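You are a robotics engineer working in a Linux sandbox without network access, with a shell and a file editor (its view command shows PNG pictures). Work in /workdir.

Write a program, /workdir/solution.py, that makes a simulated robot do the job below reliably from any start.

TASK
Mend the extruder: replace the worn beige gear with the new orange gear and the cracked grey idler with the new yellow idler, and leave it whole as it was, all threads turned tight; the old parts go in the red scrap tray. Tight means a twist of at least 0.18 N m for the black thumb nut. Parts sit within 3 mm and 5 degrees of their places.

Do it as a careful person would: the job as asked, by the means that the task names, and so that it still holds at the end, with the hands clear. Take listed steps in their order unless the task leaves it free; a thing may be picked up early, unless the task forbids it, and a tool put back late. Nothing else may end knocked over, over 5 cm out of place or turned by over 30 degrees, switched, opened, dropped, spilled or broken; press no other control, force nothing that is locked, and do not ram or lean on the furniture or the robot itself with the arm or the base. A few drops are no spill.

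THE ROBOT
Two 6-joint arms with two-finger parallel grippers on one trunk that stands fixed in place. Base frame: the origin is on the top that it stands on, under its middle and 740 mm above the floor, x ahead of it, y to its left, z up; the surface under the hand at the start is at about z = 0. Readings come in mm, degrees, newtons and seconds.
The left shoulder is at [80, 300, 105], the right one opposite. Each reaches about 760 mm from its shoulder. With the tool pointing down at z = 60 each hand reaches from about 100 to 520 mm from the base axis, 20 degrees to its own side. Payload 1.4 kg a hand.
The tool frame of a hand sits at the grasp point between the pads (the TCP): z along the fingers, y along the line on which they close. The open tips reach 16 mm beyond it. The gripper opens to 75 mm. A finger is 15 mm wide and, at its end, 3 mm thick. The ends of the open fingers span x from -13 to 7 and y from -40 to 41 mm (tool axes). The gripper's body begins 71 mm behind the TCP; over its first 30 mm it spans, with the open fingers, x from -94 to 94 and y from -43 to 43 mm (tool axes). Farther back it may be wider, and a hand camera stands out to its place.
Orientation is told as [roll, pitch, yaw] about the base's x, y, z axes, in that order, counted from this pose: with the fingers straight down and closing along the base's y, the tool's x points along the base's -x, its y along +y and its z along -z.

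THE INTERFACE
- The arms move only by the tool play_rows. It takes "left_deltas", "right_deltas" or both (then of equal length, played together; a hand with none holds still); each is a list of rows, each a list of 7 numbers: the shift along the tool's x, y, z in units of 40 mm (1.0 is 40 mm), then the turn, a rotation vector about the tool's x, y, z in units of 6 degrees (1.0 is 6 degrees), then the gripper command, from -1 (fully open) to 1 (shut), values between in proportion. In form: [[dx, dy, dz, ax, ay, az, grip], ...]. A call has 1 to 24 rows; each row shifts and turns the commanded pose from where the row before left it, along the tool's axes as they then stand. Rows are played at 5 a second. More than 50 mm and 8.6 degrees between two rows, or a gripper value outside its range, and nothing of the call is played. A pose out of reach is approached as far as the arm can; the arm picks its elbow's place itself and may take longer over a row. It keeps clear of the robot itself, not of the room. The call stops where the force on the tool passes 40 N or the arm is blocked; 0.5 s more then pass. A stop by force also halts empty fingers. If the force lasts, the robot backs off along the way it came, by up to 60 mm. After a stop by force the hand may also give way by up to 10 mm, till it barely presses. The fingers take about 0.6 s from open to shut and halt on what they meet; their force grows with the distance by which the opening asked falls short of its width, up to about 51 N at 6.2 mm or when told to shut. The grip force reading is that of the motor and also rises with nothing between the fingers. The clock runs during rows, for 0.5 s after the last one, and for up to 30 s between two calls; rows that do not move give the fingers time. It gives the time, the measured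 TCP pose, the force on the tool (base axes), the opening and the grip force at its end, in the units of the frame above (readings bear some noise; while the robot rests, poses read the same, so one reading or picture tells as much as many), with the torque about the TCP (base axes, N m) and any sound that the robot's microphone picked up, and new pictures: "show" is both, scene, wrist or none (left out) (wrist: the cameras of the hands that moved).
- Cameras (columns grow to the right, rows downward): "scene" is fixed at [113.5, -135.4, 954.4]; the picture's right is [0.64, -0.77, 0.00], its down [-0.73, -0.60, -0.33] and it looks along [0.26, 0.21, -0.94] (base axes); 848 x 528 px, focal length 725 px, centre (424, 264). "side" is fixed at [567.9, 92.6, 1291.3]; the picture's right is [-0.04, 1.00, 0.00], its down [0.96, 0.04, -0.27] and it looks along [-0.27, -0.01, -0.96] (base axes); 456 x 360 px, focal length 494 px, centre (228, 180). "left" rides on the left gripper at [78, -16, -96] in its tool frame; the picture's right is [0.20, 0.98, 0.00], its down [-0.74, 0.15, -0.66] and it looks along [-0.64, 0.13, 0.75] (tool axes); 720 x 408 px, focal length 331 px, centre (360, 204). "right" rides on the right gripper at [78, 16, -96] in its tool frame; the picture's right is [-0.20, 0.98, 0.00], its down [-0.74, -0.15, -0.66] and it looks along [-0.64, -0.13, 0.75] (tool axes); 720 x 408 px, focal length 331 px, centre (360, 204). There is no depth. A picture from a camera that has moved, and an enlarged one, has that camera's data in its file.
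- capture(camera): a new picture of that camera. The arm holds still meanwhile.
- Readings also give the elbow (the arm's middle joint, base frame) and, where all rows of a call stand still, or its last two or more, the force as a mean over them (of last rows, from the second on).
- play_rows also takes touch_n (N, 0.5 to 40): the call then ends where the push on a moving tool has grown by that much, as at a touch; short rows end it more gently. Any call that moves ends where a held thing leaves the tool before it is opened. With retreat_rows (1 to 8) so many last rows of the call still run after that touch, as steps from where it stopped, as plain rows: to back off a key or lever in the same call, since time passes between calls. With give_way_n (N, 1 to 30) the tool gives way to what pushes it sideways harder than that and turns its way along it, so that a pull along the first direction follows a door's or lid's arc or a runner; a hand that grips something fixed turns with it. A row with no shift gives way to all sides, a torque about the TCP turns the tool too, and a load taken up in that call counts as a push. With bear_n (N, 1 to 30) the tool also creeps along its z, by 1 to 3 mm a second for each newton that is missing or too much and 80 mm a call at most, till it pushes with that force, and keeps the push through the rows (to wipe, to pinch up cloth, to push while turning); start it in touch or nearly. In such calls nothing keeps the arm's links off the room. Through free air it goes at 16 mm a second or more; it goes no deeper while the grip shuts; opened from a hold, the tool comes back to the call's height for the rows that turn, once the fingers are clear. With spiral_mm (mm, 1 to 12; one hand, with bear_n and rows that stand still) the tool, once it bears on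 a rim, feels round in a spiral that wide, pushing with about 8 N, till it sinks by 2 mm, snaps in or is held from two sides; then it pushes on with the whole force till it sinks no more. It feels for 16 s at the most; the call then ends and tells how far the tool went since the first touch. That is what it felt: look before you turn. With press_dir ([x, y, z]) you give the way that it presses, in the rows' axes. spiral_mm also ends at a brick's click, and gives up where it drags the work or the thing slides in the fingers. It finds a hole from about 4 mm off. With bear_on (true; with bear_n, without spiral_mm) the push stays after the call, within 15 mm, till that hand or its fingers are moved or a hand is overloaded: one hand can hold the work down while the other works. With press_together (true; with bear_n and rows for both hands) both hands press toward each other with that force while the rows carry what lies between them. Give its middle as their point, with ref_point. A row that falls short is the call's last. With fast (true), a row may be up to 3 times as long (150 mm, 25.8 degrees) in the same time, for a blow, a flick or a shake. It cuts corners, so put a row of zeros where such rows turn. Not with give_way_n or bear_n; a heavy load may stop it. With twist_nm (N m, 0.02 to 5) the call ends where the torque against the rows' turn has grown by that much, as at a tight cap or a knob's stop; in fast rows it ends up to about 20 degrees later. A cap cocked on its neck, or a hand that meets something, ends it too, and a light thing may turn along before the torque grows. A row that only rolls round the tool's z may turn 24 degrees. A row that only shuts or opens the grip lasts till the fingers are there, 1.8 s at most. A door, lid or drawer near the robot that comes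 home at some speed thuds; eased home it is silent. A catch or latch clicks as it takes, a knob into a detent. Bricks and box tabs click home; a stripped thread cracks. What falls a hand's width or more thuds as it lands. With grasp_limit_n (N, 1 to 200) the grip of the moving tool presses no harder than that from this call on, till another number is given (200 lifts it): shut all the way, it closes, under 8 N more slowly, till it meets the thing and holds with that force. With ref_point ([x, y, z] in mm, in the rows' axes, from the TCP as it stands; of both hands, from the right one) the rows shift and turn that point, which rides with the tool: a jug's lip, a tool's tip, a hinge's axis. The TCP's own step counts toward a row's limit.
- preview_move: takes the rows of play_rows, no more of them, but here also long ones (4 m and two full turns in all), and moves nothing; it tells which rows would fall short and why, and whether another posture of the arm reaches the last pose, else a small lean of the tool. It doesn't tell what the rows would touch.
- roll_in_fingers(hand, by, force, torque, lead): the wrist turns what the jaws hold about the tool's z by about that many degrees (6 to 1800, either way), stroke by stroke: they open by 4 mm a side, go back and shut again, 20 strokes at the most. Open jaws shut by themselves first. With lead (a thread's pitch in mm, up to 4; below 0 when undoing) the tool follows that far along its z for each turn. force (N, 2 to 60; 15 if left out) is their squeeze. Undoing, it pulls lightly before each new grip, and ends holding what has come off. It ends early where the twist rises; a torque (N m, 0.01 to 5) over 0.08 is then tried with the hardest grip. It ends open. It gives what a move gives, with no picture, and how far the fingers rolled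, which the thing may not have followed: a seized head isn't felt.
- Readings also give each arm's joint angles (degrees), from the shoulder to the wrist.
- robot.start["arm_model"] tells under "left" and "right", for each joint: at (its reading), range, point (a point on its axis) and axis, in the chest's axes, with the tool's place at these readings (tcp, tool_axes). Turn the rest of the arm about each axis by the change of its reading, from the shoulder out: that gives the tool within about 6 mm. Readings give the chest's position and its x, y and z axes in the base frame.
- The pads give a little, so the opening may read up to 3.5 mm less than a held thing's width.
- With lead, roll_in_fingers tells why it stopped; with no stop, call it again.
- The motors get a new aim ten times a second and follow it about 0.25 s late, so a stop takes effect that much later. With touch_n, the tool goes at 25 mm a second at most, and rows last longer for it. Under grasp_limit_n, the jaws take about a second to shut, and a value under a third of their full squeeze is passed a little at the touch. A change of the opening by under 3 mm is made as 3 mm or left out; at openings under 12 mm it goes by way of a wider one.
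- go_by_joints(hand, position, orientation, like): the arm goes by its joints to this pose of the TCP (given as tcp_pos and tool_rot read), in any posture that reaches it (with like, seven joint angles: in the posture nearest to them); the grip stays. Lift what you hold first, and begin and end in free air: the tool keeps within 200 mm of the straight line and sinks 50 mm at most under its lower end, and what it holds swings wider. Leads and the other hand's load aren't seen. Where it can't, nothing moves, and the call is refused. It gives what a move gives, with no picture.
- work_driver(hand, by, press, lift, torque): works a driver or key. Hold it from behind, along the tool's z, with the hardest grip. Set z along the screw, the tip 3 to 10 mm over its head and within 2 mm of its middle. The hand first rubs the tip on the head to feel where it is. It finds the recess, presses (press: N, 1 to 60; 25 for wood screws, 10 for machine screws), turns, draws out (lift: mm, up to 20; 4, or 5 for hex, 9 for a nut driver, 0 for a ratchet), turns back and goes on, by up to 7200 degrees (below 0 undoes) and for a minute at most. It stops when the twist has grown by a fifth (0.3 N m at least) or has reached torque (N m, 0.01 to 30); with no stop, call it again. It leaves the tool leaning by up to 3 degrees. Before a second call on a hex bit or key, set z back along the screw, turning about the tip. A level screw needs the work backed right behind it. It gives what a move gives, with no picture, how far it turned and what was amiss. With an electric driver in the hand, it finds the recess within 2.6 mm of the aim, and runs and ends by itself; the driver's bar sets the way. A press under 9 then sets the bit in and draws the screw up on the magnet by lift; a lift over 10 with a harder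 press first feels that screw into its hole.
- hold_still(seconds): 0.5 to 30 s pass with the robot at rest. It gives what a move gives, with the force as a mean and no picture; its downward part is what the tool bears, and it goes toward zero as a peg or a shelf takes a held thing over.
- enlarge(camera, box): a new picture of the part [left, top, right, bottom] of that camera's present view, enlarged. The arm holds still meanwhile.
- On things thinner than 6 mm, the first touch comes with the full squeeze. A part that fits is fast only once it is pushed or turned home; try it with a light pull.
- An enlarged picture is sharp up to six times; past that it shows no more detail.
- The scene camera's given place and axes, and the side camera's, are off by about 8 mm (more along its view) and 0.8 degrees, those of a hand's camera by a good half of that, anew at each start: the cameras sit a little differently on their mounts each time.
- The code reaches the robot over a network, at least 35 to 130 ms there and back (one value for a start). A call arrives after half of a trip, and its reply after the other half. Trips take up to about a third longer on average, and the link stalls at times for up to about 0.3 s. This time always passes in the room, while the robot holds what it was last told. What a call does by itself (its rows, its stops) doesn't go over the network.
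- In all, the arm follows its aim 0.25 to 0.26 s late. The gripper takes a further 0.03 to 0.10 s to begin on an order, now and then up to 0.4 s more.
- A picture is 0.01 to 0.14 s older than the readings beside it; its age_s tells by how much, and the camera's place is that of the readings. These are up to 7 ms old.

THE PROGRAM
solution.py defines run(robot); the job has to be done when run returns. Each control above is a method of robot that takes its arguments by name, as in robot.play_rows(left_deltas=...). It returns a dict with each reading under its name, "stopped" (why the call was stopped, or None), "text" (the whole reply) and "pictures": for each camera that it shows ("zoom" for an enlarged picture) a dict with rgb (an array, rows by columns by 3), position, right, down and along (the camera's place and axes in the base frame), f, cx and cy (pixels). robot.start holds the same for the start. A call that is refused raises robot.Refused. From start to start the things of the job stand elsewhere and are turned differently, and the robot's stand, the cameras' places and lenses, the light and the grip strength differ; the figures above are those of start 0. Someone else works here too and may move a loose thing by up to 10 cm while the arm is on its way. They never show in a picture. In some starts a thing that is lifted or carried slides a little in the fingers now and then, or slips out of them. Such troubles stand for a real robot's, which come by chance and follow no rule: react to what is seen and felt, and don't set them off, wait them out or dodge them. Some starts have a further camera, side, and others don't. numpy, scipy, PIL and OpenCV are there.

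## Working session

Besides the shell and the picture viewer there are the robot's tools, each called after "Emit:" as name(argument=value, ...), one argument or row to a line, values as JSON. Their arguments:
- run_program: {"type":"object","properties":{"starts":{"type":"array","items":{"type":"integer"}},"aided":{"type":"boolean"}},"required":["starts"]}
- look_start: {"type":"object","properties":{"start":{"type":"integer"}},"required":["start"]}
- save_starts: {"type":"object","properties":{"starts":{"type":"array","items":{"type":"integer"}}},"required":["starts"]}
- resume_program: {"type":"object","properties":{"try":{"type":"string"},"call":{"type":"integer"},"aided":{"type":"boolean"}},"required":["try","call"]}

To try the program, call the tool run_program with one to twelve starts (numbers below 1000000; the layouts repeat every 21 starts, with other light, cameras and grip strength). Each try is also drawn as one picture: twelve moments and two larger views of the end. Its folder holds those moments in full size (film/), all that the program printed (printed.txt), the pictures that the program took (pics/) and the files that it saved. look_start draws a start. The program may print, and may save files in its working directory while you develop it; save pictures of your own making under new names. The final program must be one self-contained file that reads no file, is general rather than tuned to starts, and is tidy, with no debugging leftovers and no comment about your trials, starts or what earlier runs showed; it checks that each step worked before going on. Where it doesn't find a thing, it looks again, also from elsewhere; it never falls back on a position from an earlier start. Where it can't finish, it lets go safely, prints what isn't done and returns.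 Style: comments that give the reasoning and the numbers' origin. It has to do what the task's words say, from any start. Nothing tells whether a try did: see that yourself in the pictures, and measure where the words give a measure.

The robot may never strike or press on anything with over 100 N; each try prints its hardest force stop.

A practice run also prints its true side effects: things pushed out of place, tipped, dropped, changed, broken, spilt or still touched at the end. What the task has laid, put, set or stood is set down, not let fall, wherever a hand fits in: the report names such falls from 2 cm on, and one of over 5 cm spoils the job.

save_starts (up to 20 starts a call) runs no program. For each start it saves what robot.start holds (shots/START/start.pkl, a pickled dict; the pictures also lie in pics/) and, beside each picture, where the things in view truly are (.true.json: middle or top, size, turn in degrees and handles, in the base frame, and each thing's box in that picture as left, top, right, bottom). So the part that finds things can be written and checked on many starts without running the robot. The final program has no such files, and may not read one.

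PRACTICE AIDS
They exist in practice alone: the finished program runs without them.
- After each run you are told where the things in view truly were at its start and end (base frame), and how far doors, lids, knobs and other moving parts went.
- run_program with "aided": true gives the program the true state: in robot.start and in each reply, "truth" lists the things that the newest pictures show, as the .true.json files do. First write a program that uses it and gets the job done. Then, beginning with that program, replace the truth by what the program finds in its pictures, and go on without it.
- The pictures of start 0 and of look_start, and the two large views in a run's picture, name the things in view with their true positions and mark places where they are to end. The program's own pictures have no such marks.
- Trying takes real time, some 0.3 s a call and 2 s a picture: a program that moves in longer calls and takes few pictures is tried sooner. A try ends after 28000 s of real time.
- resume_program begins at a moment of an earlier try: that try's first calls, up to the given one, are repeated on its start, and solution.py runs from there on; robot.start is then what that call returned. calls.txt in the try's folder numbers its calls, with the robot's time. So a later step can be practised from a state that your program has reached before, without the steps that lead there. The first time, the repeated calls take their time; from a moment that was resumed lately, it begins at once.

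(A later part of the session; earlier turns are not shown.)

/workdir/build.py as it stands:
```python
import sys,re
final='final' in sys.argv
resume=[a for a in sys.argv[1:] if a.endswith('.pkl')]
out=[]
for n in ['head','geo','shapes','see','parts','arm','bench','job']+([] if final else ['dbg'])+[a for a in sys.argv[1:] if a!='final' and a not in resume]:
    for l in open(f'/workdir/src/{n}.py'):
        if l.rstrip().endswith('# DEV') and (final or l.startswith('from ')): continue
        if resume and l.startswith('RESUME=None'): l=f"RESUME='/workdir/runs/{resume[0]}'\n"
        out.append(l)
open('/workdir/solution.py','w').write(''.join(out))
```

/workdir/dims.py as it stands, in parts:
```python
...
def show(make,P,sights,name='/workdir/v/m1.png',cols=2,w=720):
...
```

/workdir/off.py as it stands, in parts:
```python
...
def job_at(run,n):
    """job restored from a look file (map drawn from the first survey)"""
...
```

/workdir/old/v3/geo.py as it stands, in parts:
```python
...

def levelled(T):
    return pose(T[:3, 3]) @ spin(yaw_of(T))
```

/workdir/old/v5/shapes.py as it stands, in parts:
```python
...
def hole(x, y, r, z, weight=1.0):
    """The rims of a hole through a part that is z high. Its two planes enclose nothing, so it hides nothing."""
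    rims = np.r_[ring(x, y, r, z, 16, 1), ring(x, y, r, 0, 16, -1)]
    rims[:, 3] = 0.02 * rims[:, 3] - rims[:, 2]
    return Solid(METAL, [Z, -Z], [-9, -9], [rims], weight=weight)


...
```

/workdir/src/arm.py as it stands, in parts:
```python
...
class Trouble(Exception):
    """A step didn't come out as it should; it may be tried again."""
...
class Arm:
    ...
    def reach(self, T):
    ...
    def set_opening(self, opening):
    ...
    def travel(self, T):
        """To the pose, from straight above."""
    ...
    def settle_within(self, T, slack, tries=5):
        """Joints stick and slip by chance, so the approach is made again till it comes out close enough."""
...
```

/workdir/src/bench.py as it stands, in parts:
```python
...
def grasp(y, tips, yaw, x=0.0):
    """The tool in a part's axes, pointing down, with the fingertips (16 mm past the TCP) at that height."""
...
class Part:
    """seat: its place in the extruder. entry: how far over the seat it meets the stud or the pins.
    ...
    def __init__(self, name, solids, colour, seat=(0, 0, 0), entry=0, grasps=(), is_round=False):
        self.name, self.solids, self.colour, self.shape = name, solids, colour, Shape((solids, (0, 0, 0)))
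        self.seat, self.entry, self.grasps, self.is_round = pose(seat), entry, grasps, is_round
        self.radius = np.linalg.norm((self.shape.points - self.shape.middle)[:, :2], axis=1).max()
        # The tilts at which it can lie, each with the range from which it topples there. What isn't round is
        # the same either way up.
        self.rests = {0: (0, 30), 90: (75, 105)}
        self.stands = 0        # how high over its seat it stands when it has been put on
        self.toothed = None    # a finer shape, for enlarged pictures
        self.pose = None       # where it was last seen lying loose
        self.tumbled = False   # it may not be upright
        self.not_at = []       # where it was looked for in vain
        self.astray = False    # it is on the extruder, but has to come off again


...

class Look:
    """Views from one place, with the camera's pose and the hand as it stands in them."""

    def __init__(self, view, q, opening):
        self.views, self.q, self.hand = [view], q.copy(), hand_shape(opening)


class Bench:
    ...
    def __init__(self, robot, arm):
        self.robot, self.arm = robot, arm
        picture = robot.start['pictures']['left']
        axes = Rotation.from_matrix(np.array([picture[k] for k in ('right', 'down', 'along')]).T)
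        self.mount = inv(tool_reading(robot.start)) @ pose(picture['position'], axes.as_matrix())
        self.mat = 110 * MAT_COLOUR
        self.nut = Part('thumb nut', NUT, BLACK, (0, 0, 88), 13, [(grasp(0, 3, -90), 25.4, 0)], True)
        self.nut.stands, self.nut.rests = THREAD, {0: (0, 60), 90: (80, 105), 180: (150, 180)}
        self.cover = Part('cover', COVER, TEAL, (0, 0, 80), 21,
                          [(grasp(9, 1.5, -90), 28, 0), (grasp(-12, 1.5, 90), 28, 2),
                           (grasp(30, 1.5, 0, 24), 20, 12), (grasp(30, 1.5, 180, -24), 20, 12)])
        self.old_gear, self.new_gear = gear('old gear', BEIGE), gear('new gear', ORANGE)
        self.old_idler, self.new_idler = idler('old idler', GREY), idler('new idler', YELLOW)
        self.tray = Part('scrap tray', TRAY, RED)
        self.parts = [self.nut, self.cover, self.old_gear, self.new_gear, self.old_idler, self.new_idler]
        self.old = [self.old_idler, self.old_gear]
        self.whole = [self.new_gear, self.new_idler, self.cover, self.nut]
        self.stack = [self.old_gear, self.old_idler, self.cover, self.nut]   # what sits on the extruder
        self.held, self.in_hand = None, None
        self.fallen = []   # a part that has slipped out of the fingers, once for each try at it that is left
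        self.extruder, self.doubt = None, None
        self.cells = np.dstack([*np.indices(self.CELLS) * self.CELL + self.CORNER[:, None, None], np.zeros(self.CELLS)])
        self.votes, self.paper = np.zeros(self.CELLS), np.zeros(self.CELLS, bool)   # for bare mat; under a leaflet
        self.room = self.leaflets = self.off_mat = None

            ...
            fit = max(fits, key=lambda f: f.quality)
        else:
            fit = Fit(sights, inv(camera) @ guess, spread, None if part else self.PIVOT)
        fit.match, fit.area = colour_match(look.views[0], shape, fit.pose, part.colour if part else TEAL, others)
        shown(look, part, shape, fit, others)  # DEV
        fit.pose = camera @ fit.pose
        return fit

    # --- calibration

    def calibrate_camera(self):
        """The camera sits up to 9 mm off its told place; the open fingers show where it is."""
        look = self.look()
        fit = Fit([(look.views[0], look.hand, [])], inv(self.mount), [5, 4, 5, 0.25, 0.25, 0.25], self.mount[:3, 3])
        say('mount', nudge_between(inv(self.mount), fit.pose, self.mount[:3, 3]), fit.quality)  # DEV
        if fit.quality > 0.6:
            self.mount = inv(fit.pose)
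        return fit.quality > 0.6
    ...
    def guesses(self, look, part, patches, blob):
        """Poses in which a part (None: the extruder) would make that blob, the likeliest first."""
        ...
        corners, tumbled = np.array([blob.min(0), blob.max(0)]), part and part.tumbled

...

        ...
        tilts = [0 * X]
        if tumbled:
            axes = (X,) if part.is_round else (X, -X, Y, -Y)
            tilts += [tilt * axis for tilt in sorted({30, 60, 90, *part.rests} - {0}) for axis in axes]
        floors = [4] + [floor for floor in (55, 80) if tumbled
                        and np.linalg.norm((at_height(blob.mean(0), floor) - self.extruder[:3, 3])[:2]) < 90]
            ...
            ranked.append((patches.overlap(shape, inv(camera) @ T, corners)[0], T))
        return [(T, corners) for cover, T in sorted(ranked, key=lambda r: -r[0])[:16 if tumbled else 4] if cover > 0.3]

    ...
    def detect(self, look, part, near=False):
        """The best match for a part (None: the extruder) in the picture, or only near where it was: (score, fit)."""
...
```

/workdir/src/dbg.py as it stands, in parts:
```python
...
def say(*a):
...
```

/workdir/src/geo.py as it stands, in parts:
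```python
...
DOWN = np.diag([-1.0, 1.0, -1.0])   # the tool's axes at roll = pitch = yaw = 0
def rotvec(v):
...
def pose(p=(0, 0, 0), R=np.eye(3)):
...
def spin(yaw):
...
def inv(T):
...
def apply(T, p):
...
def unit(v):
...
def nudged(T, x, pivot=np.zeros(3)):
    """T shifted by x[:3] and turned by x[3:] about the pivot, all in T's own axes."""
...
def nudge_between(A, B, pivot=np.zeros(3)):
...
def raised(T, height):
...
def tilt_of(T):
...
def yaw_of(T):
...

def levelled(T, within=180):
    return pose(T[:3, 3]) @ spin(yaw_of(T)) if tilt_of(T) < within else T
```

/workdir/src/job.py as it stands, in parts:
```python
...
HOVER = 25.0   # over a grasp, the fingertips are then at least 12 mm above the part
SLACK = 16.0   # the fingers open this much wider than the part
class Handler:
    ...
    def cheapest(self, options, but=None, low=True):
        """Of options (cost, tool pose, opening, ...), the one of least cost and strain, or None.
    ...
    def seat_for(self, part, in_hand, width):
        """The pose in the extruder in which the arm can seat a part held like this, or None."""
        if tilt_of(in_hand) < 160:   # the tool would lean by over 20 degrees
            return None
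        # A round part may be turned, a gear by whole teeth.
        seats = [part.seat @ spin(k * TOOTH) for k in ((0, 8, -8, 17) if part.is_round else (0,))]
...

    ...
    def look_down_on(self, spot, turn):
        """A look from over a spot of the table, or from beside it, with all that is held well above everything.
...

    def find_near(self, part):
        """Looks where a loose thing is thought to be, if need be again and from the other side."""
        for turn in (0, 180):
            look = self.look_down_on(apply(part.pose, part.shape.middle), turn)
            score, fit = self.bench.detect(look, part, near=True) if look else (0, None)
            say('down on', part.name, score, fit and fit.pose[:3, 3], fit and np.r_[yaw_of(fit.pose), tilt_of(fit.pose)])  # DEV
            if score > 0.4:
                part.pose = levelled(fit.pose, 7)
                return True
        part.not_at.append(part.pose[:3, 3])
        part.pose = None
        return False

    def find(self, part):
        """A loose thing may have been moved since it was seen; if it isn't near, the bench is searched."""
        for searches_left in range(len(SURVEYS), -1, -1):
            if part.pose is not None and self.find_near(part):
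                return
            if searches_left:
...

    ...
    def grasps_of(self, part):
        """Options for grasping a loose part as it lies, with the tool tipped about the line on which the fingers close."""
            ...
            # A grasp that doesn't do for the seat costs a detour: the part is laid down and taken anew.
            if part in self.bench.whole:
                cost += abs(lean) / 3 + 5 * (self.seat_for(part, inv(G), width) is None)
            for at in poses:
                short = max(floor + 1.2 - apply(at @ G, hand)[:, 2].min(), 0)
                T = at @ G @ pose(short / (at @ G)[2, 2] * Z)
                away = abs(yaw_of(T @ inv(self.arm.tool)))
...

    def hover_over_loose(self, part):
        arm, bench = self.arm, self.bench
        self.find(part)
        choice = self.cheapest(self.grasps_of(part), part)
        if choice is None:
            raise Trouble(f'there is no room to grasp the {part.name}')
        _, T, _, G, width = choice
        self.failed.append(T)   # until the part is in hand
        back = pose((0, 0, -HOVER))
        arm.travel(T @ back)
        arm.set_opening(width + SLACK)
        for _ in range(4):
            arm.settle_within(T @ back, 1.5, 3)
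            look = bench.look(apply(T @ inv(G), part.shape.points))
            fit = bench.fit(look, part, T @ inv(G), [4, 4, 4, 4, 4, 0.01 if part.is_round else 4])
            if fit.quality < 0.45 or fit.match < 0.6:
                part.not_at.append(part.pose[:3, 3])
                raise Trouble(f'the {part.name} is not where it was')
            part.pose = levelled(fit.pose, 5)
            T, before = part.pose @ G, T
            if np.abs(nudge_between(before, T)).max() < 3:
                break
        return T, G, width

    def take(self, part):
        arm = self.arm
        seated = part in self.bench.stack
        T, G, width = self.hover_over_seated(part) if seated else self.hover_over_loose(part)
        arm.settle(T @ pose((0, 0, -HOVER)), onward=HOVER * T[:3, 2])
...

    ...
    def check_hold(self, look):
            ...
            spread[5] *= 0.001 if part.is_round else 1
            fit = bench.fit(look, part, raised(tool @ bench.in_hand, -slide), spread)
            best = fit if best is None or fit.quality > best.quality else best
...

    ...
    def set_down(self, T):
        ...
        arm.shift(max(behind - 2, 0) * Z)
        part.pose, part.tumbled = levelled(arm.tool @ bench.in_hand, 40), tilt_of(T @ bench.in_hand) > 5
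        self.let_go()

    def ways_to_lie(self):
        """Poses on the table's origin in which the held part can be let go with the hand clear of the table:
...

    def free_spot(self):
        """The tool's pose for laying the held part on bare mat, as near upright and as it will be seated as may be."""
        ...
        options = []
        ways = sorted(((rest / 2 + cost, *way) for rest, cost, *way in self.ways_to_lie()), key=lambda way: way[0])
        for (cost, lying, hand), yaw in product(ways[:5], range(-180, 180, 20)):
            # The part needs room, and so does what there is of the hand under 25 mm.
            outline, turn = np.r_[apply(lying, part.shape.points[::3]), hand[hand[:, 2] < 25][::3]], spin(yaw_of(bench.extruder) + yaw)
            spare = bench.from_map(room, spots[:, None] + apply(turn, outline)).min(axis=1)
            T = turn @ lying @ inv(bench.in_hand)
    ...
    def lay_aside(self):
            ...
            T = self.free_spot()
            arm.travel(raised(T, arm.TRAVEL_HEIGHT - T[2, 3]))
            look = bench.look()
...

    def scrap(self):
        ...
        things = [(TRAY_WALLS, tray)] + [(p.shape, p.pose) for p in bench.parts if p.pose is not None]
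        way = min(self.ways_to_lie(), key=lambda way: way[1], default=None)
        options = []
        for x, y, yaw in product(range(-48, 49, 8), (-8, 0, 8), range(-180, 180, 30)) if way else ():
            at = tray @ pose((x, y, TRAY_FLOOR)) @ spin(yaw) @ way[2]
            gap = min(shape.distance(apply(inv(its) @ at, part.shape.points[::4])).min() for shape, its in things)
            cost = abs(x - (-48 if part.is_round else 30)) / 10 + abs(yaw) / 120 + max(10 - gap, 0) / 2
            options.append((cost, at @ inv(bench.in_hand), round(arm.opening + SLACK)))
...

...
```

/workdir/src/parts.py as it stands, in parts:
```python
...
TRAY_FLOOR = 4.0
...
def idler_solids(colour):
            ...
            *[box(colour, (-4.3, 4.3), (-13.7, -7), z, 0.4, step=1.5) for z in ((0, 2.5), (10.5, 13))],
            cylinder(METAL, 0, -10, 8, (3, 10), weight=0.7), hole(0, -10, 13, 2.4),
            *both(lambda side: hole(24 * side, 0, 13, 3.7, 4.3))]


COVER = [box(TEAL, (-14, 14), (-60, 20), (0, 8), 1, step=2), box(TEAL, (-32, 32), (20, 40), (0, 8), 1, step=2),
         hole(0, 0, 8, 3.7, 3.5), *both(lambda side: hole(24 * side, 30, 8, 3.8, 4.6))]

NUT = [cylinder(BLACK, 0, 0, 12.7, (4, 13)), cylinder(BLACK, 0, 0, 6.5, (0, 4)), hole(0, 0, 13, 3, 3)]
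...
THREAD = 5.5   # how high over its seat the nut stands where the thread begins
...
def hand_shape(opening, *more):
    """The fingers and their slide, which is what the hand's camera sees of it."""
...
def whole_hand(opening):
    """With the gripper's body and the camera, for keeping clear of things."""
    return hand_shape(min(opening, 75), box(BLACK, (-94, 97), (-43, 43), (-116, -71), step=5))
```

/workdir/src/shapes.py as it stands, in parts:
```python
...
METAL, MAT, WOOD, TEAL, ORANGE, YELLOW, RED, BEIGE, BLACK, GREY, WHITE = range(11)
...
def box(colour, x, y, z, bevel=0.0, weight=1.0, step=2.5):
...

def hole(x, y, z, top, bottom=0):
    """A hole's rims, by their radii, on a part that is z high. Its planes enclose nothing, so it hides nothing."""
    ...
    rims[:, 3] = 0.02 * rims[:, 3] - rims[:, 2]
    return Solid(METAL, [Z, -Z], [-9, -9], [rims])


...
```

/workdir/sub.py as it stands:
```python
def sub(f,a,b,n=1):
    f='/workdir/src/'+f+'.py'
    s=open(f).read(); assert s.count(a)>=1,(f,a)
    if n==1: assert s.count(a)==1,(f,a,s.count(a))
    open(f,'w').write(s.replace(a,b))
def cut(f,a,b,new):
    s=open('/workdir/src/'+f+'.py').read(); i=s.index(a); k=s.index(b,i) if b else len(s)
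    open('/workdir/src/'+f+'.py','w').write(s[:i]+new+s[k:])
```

```bash
cd /workdir && python3 - <<'E'
from sub import sub, cut
sub('shapes','def hole(x, y, z, top, bottom=0):','def hole(x, y, z, top, bottom, weight=1.0):')
sub('shapes','[-9, -9], [rims])','[-9, -9], [rims], weight=weight)')
sub('parts',"hole(0, -10, 13, 2.4)","hole(0, -10, 13, 2.4, 0, 2)")
sub('parts',"13, 3.7, 4.3)","13, 3.7, 4.3, 2)")
sub('parts',"8, 3.8, 4.6)","8, 3.8, 4.6, 2)")
cut('parts','''    """With the gripper's body''',None,'''    """With the camera and the wrist, for keeping clear of things."""
    return hand_shape(min(opening, 75), box(BLACK, (-94, 97), (-43, 43), (-116, -71), step=5),
                      box(BLACK, (-90, 2), (-46, 46), (-230, -110), step=10))
''')
cut('bench',"        # The tilts at which it can lie","        self.stands = 0",'''        self.turned_over = nudged(np.eye(4), np.r_[0 * X, 180 * Y], solids[0].edges[:, 0, 2].mean() * Z)
        # The tilts at which it can lie, each with the range from which it topples there.
        self.rests = {0: (0, 35), 90: (75, 105), 180: (150, 180)}
''')
sub('bench',"""        self.cover = Part('cover', COVER, TEAL, (0, 0, 80), 21,
                          [(grasp(9, 1.5, -90), 28, 0), (grasp(-12, 1.5, 90), 28, 2),
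                           (grasp(30, 1.5, 0, 24), 20, 12), (grasp(30, 1.5, 180, -24), 20, 12)])
""","")
cut('bench',"        self.nut = Part('thumb nut'","        self.old_gear, self.new_gear =","        self.nut, self.cover = thumb_nut(), cover()\n")
sub('bench',"class Look:",'''def cover():
    # By the stem near the holes, by an arm of the bar, or by the stem's end for turning it over.
    grasps = [(grasp(9, 1.5, -90), 28, 0), (grasp(-12, 1.5, 90), 28, 2)]
    grasps += [(grasp(30, 1.5, yaw, x), 20, 12) for yaw, x in ((0, 24), (180, -24))]
    grasps += [(grasp(-46, 1.5, yaw), 28, 12) for yaw in (-90, 90)]
    part = Part('cover', COVER, TEAL, (0, 0, 80), 21, grasps)
    part.rests = {0: (0, 75), 180: (150, 180)}   # it is too thin to stand on edge
    return part


def thumb_nut():
    part = Part('thumb nut', NUT, BLACK, (0, 0, 88), 13, [(grasp(0, 3, -90), 25.4, 0)], True)
    part.stands, part.rests = THREAD, {0: (0, 60), 90: (80, 105), 180: (150, 180)}
    return part


class Look:''')
sub('bench',"    # --- calibration\n",'''    def fit_loose(self, look, part, guess, spread):
        """What has fallen may be upside down, which only its holes or its neck show."""
        guesses = [guess, guess @ part.turned_over] if part.tumbled else [guess]
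        return max((self.fit(look, part, T, spread) for T in guesses), key=lambda fit: fit.quality)

    # --- calibration
''')
sub('bench',"""        if tumbled:
            axes = (X,) if part.is_round else (X, -X, Y, -Y)
            tilts += [tilt * axis for tilt in sorted({30, 60, 90, *part.rests} - {0}) for axis in axes]
""","""        if tumbled and part.is_round:
            tilts = [tilt * X for tilt in sorted({30, 60, 90, *part.rests})]
        elif tumbled:
            tilts += [tilt * axis for tilt in (30, 60, 90) for axis in (X, -X, Y, -Y)]
""")
sub('bench',"for cover, T in sorted(ranked, key=lambda r: -r[0])[:16 if tumbled else 4] if cover > 0.3]","for share, T in sorted(ranked, key=lambda r: -r[0])[:16 if tumbled else 4] if share > 0.3]")
# job
cut('job',"    def find_near(","    def find(",'''    def find_near(self, part):
        """Looks where a loose thing is thought to be, if need be again and from the other side."""
        bench = self.bench
        for turn in (0, 180):
            look = self.look_down_on(apply(part.pose, part.shape.middle), turn)
            score, fit = bench.detect(look, part, near=True) if look else (0, None)
            say('down on', part.name, score, fit and fit.pose[:3, 3], fit and np.r_[yaw_of(fit.pose), tilt_of(fit.pose)])  # DEV
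            if score > 0.4:
                if part.tumbled:
                    fit = bench.fit_loose(bench.look(apply(fit.pose, part.shape.points)), part, fit.pose, [3, 3, 4, 5, 5, 3])
                    say('down on, closer', fit.quality, fit.pose[:3, 3], tilt_of(fit.pose))  # DEV
                part.pose = lying_flat(fit.pose, 7)
                return True
        part.not_at.append(part.pose[:3, 3])
        part.pose = None
        return False

''')
sub('geo',"def levelled(T, within=180):\n    return pose(T[:3, 3]) @ spin(yaw_of(T)) if tilt_of(T) < within else T\n",'''def levelled(T):
    return pose(T[:3, 3]) @ spin(yaw_of(T))


def lying_flat(T, within):
    """Level, either way up, if it is within that many degrees of it."""
    over = pose(R=DOWN) if tilt_of(T) > 90 else pose()
    return levelled(T @ over) @ over if tilt_of(T @ over) < within else T
''')
sub('job',"""            if part in self.bench.whole:
                cost += abs(lean) / 3 + 5 * (self.seat_for(part, inv(G), width) is None)
""","""            if part in self.bench.whole:
                cost += abs(lean) / 3
                if self.seat_for(part, inv(G), width) is None:
                    cost += 5 + min((rest for rest, *_ in self.ways_to_lie(part, inv(G), width)), default=180) / 2
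""")
cut('job',"    def hover_over_loose(","    def take(",'''    def hover_over_loose(self, part):
        """Over a loose part, once a close look has shown it where the hand expects it."""
        arm, bench = self.arm, self.bench
        self.find(part)
        back, failed, planned_for = pose((0, 0, -HOVER)), self.failed, None
        for slack in (3, 3, 3, 4, 5, 6):
            if planned_for is None or np.abs(nudge_between(planned_for, part.pose)).max() > 10:
                self.failed = failed
                choice = self.cheapest(self.grasps_of(part), part)
                if choice is None:
                    raise Trouble(f'there is no room to grasp the {part.name}')
                _, T, _, G, width = choice
                say('grasp', part.name, choice[0], G[:3, 3], 'lean', 180 - tilt_of(G), 'tool', 180 - tilt_of(T))  # DEV
                self.failed, planned_for = failed + [T], part.pose   # it counts as failed until the part is in hand
                arm.travel(T @ back)
                arm.set_opening(width + SLACK)
            arm.settle_within(part.pose @ G @ back, 1.5, 3)
            look = bench.look(apply(part.pose, part.shape.points))
            fit = bench.fit_loose(look, part, part.pose, [4, 4, 4, 4, 4, 0.01 if part.is_round else 4])
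            if fit.quality < 0.45 or fit.match < 0.6:
                part.not_at.append(part.pose[:3, 3])
                break
            part.pose, before = lying_flat(fit.pose, 5), part.pose
            if np.abs(nudge_between(before @ G, part.pose @ G)).max() < slack:
                return part.pose @ G, G, width
        raise Trouble(f'the {part.name} is not where it was')

''')
sub('job',"fit = bench.fit(look, part, raised(tool @ bench.in_hand, -slide), spread)","fit = bench.fit_loose(look, part, raised(tool @ bench.in_hand, -slide), spread)")
sub('job',"levelled(arm.tool @ bench.in_hand, 40)","lying_flat(arm.tool @ bench.in_hand, 40)")
cut('job',"    def ways_to_lie(","    def free_spot(",'''    @staticmethod
    def ways_to_lie(part, in_hand, width):
        """Poses on the table's origin in which a part held like this can be let go with the hand clear of the table:
        (the tilt at which it comes to rest, the cost of its toppling and the tool's leaning, pose, hand)."""
        for tilt, (rest, (least, most)) in product(np.arange(-175, 181, 5), part.rests.items()):
            lying = pose(R=rotvec(tilt * in_hand[1, :3])) @ pose(-part.shape.middle)
            lean = 180 - tilt_of(lying @ inv(in_hand))
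            # On edge, the idler and the cover stand on their long straight side.
            steady = part.is_round or not 45 < abs(tilt) < 135 or lying[2, 1] < -0.5
            if least <= abs(tilt) <= most and steady and lean < 75:
                lying = raised(lying, -apply(lying, part.shape.points)[:, 2].min())
                hand = apply(lying @ inv(in_hand), whole_hand(round(width + SLACK)).points)
                if hand[:, 2].min() > -3:
                    yield rest, abs(abs(tilt) - rest) / 4 + lean / 8, lying, hand

''')
sub('job',"""        ways = sorted(((rest / 2 + cost, *way) for rest, cost, *way in self.ways_to_lie()), key=lambda way: way[0])
        for (cost, lying, hand), yaw in product(ways[:5], range(-180, 180, 20)):""","""        ways = [(rest / 2 + cost, *way) for rest, cost, *way in self.ways_to_lie(part, bench.in_hand, arm.opening)]
        for (cost, lying, hand), yaw in product(sorted(ways, key=lambda way: way[0])[:5], range(-180, 180, 20)):""")
sub('job',"""            # The part needs room, and so does what there is of the hand under 25 mm.
            outline, turn = np.r_[apply(lying, part.shape.points[::3]), hand[hand[:, 2] < 25][::3]], spin(yaw_of(bench.extruder) + yaw)
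""","""            # The part needs room, also to topple, and so does what there is of the hand under 25 mm.
            points, turn = apply(lying, part.shape.points[::5]), spin(yaw_of(bench.extruder) + yaw)
            outline = np.r_[points, points - np.outer(points[:, 2], lying[:3, 2]), hand[hand[:, 2] < 25][::3]]
""")
sub('job',"arm.travel(raised(T, arm.TRAVEL_HEIGHT - T[2, 3]))","arm.travel(raised(T, max(arm.TRAVEL_HEIGHT - T[2, 3], 125)))")
sub('job',"""        way = min(self.ways_to_lie(), key=lambda way: way[1], default=None)
        options = []
        for x, y, yaw in product(range(-48, 49, 8), (-8, 0, 8), range(-180, 180, 30)) if way else ():
            at = tray @ pose((x, y, TRAY_FLOOR)) @ spin(yaw) @ way[2]
""","""        ways = sorted(self.ways_to_lie(part, bench.in_hand, arm.opening), key=lambda way: way[1])[:3]
        options = []
        for (_, cost, lying, _), x, y, yaw in product(ways, range(-48, 49, 8), (-8, 0, 8), range(-180, 180, 30)):
            at = tray @ pose((x, y, TRAY_FLOOR)) @ spin(yaw) @ lying
""")
sub('job',"cost = abs(x - (-48 if part.is_round else 30)) / 10 +","cost += abs(x - (-44 if part.is_round else 26)) / 5 +")
sub('job',"""        if tilt_of(in_hand) < 160:   # the tool would lean by over 20 degrees
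            return None
""","""        # The tool may lean by 20 degrees, and it must push near the holes.
        if tilt_of(in_hand) < 160 or np.linalg.norm(apply(inv(in_hand), 16 * Z)[:2]) > 42:
            return None
""")
E
grep -n "levelled(" src/*.py; python3 build.py; cat > t18.py <<'E'
from off import *
import time
for run,n in (('036_start22',36),('036_start24',36),('035_start33',30)):
  j=job_at(run,n); b=j.bench; a=j.arm; b.held=None; print(run,[p.name for p in b.stack])
  home=b.cover.pose[:3,3]*[1,1,0]; b.new_idler.pose=None
  for p in (b.cover,b.new_idler):
    if p in b.stack: b.stack.remove(p)
    for yaw in (0,90,180,270):
        p.pose=pose(home)@spin(yaw)@p.turned_over; p.tumbled=True; s=f'{p.name} {yaw}: '; t=time.time()
        for k in range(3):
            c=j.cheapest(j.grasps_of(p),p)
            if c is None: s+='NO GRASP'; break
            s+=f'[G y{apply(c[3],16*Z)[1]:.0f} lean {180-tilt_of(c[3]):.0f} tool {180-tilt_of(c[1]):.0f}] '
            if j.seat_for(p,inv(c[3]),c[4]) is not None: s+='seat'; break
            b.held,b.in_hand,a.opening,p.pose=p,inv(c[3]),c[4],None
            T=j.free_spot(); L=T@b.in_hand; tl=tilt_of(L); rest=[r for r,(lo,hi) in p.rests.items() if lo-1<=tl<=hi+1][0]
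            s+=f'lay {L[:2,3].round()} tilt {tl:.0f} tool {180-tilt_of(T):.0f} q {a.reach(T).round()} '
            ax=unit(np.cross(Z,L[:3,2])); L=pose(L[:3,3],rotvec(ax*(rest-tl))@L[:3,:3]); p.pose=raised(L,-apply(L,p.shape.points)[:,2].min()); b.held=None
        print(s,f'{time.time()-t:.0f}s'); p.pose=None
E
python3 t18.py
```

```text
src/bench.py:163:            self.extruder = levelled(fit.pose)
src/geo.py:74:def levelled(T):
src/geo.py:81:    return levelled(T @ over) @ over if tilt_of(T @ over) < within else T
src/job.py:409:        tray = levelled(bench.tray.pose)
src/job.py:647:            part.pose, part.tumbled = levelled(arm.tool @ bench.in_hand), TrueTraceback (most recent call last):
  File "/workdir/t18.py", line 4, in <module>
    j=job_at(run,n); b=j.bench; a=j.arm; b.held=None; print(run,[p.name for p in b.stack])
  File "/workdir/off.py", line 31, in job_at
    j=Job(R()); b=j.bench; d=pickle.load(open(f'/workdir/runs/{run}/look{n:03d}.pkl','rb')); P={p.name:p for p in b.parts}
                                         ~~~~^^^^^^^^^^^^^^^^^^^^^^^^^^^^^^^^^^^^^^^^^^^^^
FileNotFoundError: [Errno 2] No such file or directory: '/workdir/runs/036_start22/look036.pkl'
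```

```bash
cd /workdir && ls && wc -l src/*.py solution.py
```

```text
build.py
cls.py
d1.py
d2.py
dev.py
dims.py
lg.sh
mkck.py
mont.py
off.py
old
ov.py
pics
runs
shots
solution.py
src
start0
sub.py
t1.py
t10.py
t11.py
t12.py
t13.py
t14.py
t15.py
t16.py
t17.py
t18.py
t2.py
t3.py
t4.py
t5.py
t6.py
t7.py
t8.py
t9.py
v
   270 src/arm.py
   303 src/bench.py
    88 src/dbg.py
     9 src/exp.py
    81 src/geo.py
     6 src/head.py
   694 src/job.py
    81 src/parts.py
   225 src/see.py
   123 src/shapes.py
  1865 solution.py
  3745 total
```

```bash
cd /workdir && cat src/head.py src/geo.py src/shapes.py src/parts.py
```

```text
"""Mends the extruder with the left arm and its hand camera.

The thumb nut and the cover come off and are laid aside, the old idler and gear go in the scrap tray,
the new ones go on, and the cover and the nut go back. The arm's readings are some degrees off, so
each grasp and each fit is lined up by what the camera shows of the fingers, the part and its place.
"""
import re
from contextlib import suppress
from functools import lru_cache
from itertools import product

import cv2
import numpy as np
from scipy.spatial.transform import Rotation

# ------------------------------------------------------------------------------------------------
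# Poses: 4 x 4 matrices, in mm and degrees throughout
# ------------------------------------------------------------------------------------------------

X, Y, Z = np.eye(3)
DOWN = np.diag([-1.0, 1.0, -1.0])   # the tool's axes at roll = pitch = yaw = 0


def rotvec(v):
    return cv2.Rodrigues(np.radians(np.asarray(v, float)))[0]


def turn_of(T):
    return Rotation.from_matrix(T[:3, :3]).as_rotvec(degrees=True)


def pose(p=(0, 0, 0), R=np.eye(3)):
    T = np.eye(4)
    T[:3, :3], T[:3, 3] = R, p
    return T


def spin(yaw):
    return pose(R=rotvec(yaw * Z))


def inv(T):
    return pose(-T[:3, :3].T @ T[:3, 3], T[:3, :3].T)


def apply(T, p):
    return np.asarray(p, float) @ T[:3, :3].T + T[:3, 3]


def unit(v):
    return v / np.maximum(np.linalg.norm(v, axis=-1, keepdims=True), 1e-9)


def nudged(T, x, pivot=np.zeros(3)):
    """T shifted by x[:3] and turned by x[3:] about the pivot, all in T's own axes."""
    return T @ pose(pivot + x[:3], rotvec(x[3:])) @ pose(-pivot)


def nudge_between(A, B, pivot=np.zeros(3)):
    D = inv(A) @ B
    return np.r_[apply(D, pivot) - pivot, turn_of(D)]


def raised(T, height):
    return pose(height * Z) @ T


def wrapped(angle):
    return (angle + 180) % 360 - 180


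def tilt_of(T):
    return np.degrees(np.arccos(np.clip(T[2, 2], -1, 1)))


def yaw_of(T):
    return np.degrees(np.arctan2(T[1, 0] - T[0, 1], T[0, 0] + T[1, 1]))


def levelled(T):
    return pose(T[:3, 3]) @ spin(yaw_of(T))


def lying_flat(T, within):
    """Level, either way up, if it is within that many degrees of it."""
    over = pose(R=DOWN) if tilt_of(T) > 90 else pose()
    return levelled(T @ over) @ over if tilt_of(T @ over) < within else T
from geo import *  # DEV


# ------------------------------------------------------------------------------------------------
# Shapes: things are built of convex solids, which tell what they hide and where their edges are
# ------------------------------------------------------------------------------------------------

METAL, MAT, WOOD, TEAL, ORANGE, YELLOW, RED, BEIGE, BLACK, GREY, WHITE = range(11)


class Solid:
    """Bounding planes, and edge samples as (point, direction, one face's normal, the other's)."""

    def __init__(self, colour, normals, offsets, edges, bevel=0.0, weight=1.0, barrel=None):
        self.colour, self.bevel, self.weight, self.barrel = colour, bevel, weight, barrel
        self.normals, self.offsets = np.array(normals, float), np.array(offsets, float)
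        self.edges = np.concatenate(edges)


def line(p, q, face, other, step, trim):
    length = max(np.linalg.norm(q - p) - 2 * trim, 0.0)
    n = int(round(length / step))
    along = (np.arange(n)[:, None] + 0.5) / max(n, 1) - 0.5
    rest = [np.tile(v, (n, 1)) for v in (unit(q - p), face, other)]
    return np.stack([(p + q) / 2 + along * length * unit(q - p)] + rest, axis=1)


def prism(colour, low, high, bevel=0.0, weight=1.0, step=2.5, ends=True, sides=True):
    """The solid between two level outlines with the same number of corners."""
    low, high = np.array(low, float), np.array(high, float)
    middle, n = (low.mean(0) + high.mean(0)) / 2, len(low)
    walls = unit(np.cross(np.roll(low, -1, 0) - low, high - low))
    walls *= np.sign((walls * (low - middle)).sum(1))[:, None]
    edges = [np.zeros((0, 4, 3))]
    for k in range(n):
        if sides:
            edges.append(line(low[k], high[k], walls[k - 1], walls[k], step, bevel))
        if ends:
            edges.append(line(low[k], low[(k + 1) % n], walls[k], -Z, step, bevel))
            edges.append(line(high[k], high[(k + 1) % n], walls[k], Z, step, bevel))
    offsets = np.r_[(walls * low).sum(1), high[0, 2], -low[0, 2]]
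    return Solid(colour, np.r_[walls, [Z, -Z]], offsets, edges, bevel, weight)


def oblong(x, y, z):
    return [(x[0], y[0], z), (x[1], y[0], z), (x[1], y[1], z), (x[0], y[1], z)]


def box(colour, x, y, z, bevel=0.0, weight=1.0, step=2.5):
    return prism(colour, oblong(x, y, z[0]), oblong(x, y, z[1]), bevel, weight, step)


def ring(x, y, r, z, n, face):
    a = (np.arange(n) + 0.5) * 2 * np.pi / n
    out = np.c_[np.cos(a), np.sin(a), 0 * a]
    return np.stack([[x, y, z] + r * out, np.cross(Z, out), np.tile(face * Z, (n, 1)), out], axis=1)


def cylinder(colour, x, y, r, z, bevel=0.0, weight=1.0):
    n, out = int(np.clip(4 * r, 14, 60)), ring(0, 0, 1, 0, 16, 1)[:, 0]
    return Solid(colour, np.r_[out, [Z, -Z]], np.r_[out[:, :2] @ [x, y] + r, z[1], -z[0]],
                 [ring(x, y, r, z[1], n, 1), ring(x, y, r, z[0], n, -1)], bevel, weight,
                 (x, y, r, z[0] + bevel, z[1] - bevel))


def hole(x, y, z, top, bottom, weight=1.0):
    """A hole's rims, by their radii, on a part that is z high. Its planes enclose nothing, so it hides nothing."""
    rims = np.concatenate([ring(x, y, r, at, 16, face) for r, at, face in ((top, z, 1), (bottom, 0, -1)) if r])
    rims[:, 3] = 0.02 * rims[:, 3] - rims[:, 2]
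    return Solid(METAL, [Z, -Z], [-9, -9], [rims], weight=weight)


class Shape:
    """Solids gathered into arrays. Each piece is (solids, where their origin lies)."""

    def __init__(self, *pieces):
        placed = [(s, np.array(at, float)) for solids, at in pieces for s in solids]
        self.colour, self.bevel, self.weight = (
            np.array([getattr(s, name) for s, _ in placed]) for name in ('colour', 'bevel', 'weight'))
        self.normals = np.concatenate([s.normals for s, _ in placed])
        self.offsets = np.concatenate([s.offsets + s.normals @ at for s, at in placed])
        self.starts = np.cumsum([0] + [len(s.offsets) for s, _ in placed[:-1]])
        self.edges = np.concatenate([s.edges + np.outer([1, 0, 0, 0], at) for s, at in placed])
        self.owner = np.concatenate([np.full(len(s.edges), k) for k, (s, _) in enumerate(placed)])
        self.barrels = [(k, s.barrel + np.r_[at[:2], 0, at[2], at[2]])
                        for k, (s, at) in enumerate(placed) if s.barrel]
        self.points = self.edges[:, 0]
        self.middle = (self.points.min(0) + self.points.max(0)) / 2

    def depths(self, T, rays, grow=0.0):
        """For each ray from the camera and each solid, the depth at which it enters (or inf)."""
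        rate = (rays @ T[:3, :3] @ self.normals.T + 1e-9).astype(np.float32)
        t = (self.offsets + grow - self.normals @ inv(T)[:3, 3]).astype(np.float32) / rate
        enter = np.maximum.reduceat(np.where(rate < 0, t, 0), self.starts, axis=1)
        leave = np.minimum.reduceat(np.where(rate > 0, t, np.inf), self.starts, axis=1)
        return np.where(enter < leave, enter, np.inf)

    def distance(self, points):
        """How far points lie outside the shape, at the least; negative inside."""
        beyond = points @ self.normals.T - self.offsets
        return np.maximum.reduceat(beyond, self.starts, axis=1).min(axis=1)

    def outline(self, eye):
        """The edges that face the eye: points, outward directions, is it a silhouette, solid."""
        p, along, a, b = self.edges.transpose(1, 0, 2)
        bevel = self.bevel[self.owner, None]
        p = p - bevel * (a + b)
        ray = unit(p - eye)
        sees_a, sees_b = (ray * a).sum(1) < 0, (ray * b).sum(1) < 0
        out = unit(np.cross(along, ray))
        out *= np.where((out * (a + b)).sum(1) < 0, -1, 1)[:, None]
        rim = sees_a != sees_b
        p = p + bevel * np.where(rim[:, None], out, unit(a + b))
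        rows = [np.c_[p, out, rim, self.owner][sees_a | sees_b]]
        for k, (x, y, r, z0, z1) in self.barrels:
            to, z = eye[:2] - [x, y], np.arange(z0 + 1.5, z1 - 1, 2.0)
            half = np.arccos(min(1.0, r / np.hypot(*to)))
            for angle in np.arctan2(to[1], to[0]) + np.array([half, -half]):
                out = np.tile([np.cos(angle), np.sin(angle), 0], (len(z), 1))
                rows.append(np.c_[out[:, :2] * r + [x, y], z, out, z * 0 + 1, z * 0 + k])
        rows = np.concatenate(rows)
        rows = rows[self.weight[rows[:, 7].astype(int)] > 0]
        return rows[:, :3], rows[:, 3:6], rows[:, 6] > 0, rows[:, 7].astype(int)
from see import *  # DEV


# ------------------------------------------------------------------------------------------------
# The things of the job, measured from pictures. The extruder's origin is on the table under its
# shaft, with y toward the idler's pins. A loose part has these axes too, and its origin on its
# underside.
# ------------------------------------------------------------------------------------------------

def both(make):
    return [make(side) for side in (-1, 1)]


FRAME = [box(GREY, (-50, 50), (-78, 58), (0, 5), 0.5, step=4),
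         *[cylinder(BLACK, x, y, 4.25, (5, 7), weight=0.6) for x in (-43, 43) for y in (-70.5, 50.5)],
         *[box(METAL, (-36, 36), y, (5, 44), 1, 0.4, 4) for y in ((38, 46), (-68, -60))],
         box(METAL, (-21, 21), (-56, -14), (10, 44), weight=0),                     # motor
         box(TEAL, (-38, 38), (-70, 48), (44, 54), 2, step=3),                      # deck
         cylinder(METAL, 0, -35, 11, (55, 65), weight=0),                           # pinion
         cylinder(TEAL, 0, -54, 5, (54, 80), weight=0.5),                           # post
         *both(lambda side: cylinder(TEAL, 24 * side, 30, 6, (54, 67), weight=0.5)),
         *both(lambda side: cylinder(METAL, 24 * side, 30, 3, (67, 92), 0.8)),      # pins
         cylinder(METAL, 0, 0, 4, (54, 80)), cylinder(METAL, 0, 0, 3, (80, 101), 0.5)]

TRAY = [box(RED, (-84, 84), (-49, 49), (0, 24), 2, step=5)]
TRAY_WALLS = Shape(([*both(lambda side: box(RED, sorted((78 * side, 84 * side)), (-49, 49), (0, 24))),
                     *both(lambda side: box(RED, (-84, 84), sorted((43 * side, 49 * side)), (0, 24)))], (0, 0, 0)))
TRAY_FLOOR = 4.0


TOOTH = 360 / 34   # degrees from one of the gear's teeth to the next
HUB = [cylinder(METAL, 0, 0, 9.9, (10.6, 24)), cylinder(METAL, 0, 0, 7, (0, 2), weight=0), hole(0, 0, 24, 4.2, 4.2)]


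def gear_solids(colour):
    """As it looks from afar, where the teeth blur into a rim."""
    return [cylinder(colour, 0, 0, 26, (2, 10.6)), *HUB]


def toothed_solids(colour):
    tooth = [[(23.5, -1.5, z), (27, -0.53, z), (27, 0.53, z), (23.5, 1.5, z)] for z in (2, 10.6)]
    teeth = [prism(colour, *apply(spin(k * TOOTH), tooth), step=1.5, sides=False) for k in range(34)]
    return [cylinder(colour, 0, 0, 24, (2, 10.6), weight=0), *HUB, *teeth]


def idler_solids(colour):
    """The roller turns between two tabs. The top shows its axle, and the underside has wider countersinks."""
    return [box(colour, (-33, 33), (-8, 8), (0, 13), 1.2, step=2),
            *[box(colour, (-4.3, 4.3), (-13.7, -7), z, 0.4, step=1.5) for z in ((0, 2.5), (10.5, 13))],
            cylinder(METAL, 0, -10, 8, (3, 10), weight=0.7), hole(0, -10, 13, 2.4, 0, 2),
            *both(lambda side: hole(24 * side, 0, 13, 3.7, 4.3, 2))]


COVER = [box(TEAL, (-14, 14), (-60, 20), (0, 8), 1, step=2), box(TEAL, (-32, 32), (20, 40), (0, 8), 1, step=2),
         hole(0, 0, 8, 3.7, 3.5), *both(lambda side: hole(24 * side, 30, 8, 3.8, 4.6, 2))]

NUT = [cylinder(BLACK, 0, 0, 12.7, (4, 13)), cylinder(BLACK, 0, 0, 6.5, (0, 4)), hole(0, 0, 13, 3, 3)]
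PITCH = 1.0    # the stud is an M6
THREAD = 5.5   # how high over its seat the nut stands where the thread begins

# A finger's outline in the tool's axes: z, how far it reaches back along x, and its thickness.
FINGER = [(16, -6.7, 2.3), (13, -9.7, 3.0), (4, -19.1, 4.7), (-6, -27.2, 6.15), (-18, -37.1, 10.1),
          (-30, -46.7, 15.3), (-42, -82, 20.2), (-52, -95, 24.3)]


def hand_shape(opening, *more):
    """The fingers and their slide, which is what the hand's camera sees of it."""
    solids = [box(BLACK, (-97, 7), (-62, 62), (-110, -54), weight=0, step=12), *more]
    for side in (-1, 1):
        levels = [oblong((back, 6.2), side * (opening / 2 + np.array([0.04 * (16 - z), thick])), z)
                  for z, back, thick in FINGER]
        solids += [prism(BLACK, low, high, step=1.5, ends=high is levels[0])
                   for high, low in zip(levels, levels[1:])]
    return Shape((solids, (0, 0, 0)))


@lru_cache
def whole_hand(opening):
    """With the camera and the wrist, for keeping clear of things."""
    return hand_shape(min(opening, 75), box(BLACK, (-94, 97), (-43, 43), (-116, -71), step=5),
                      box(BLACK, (-90, 2), (-46, 46), (-230, -110), step=10))
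```

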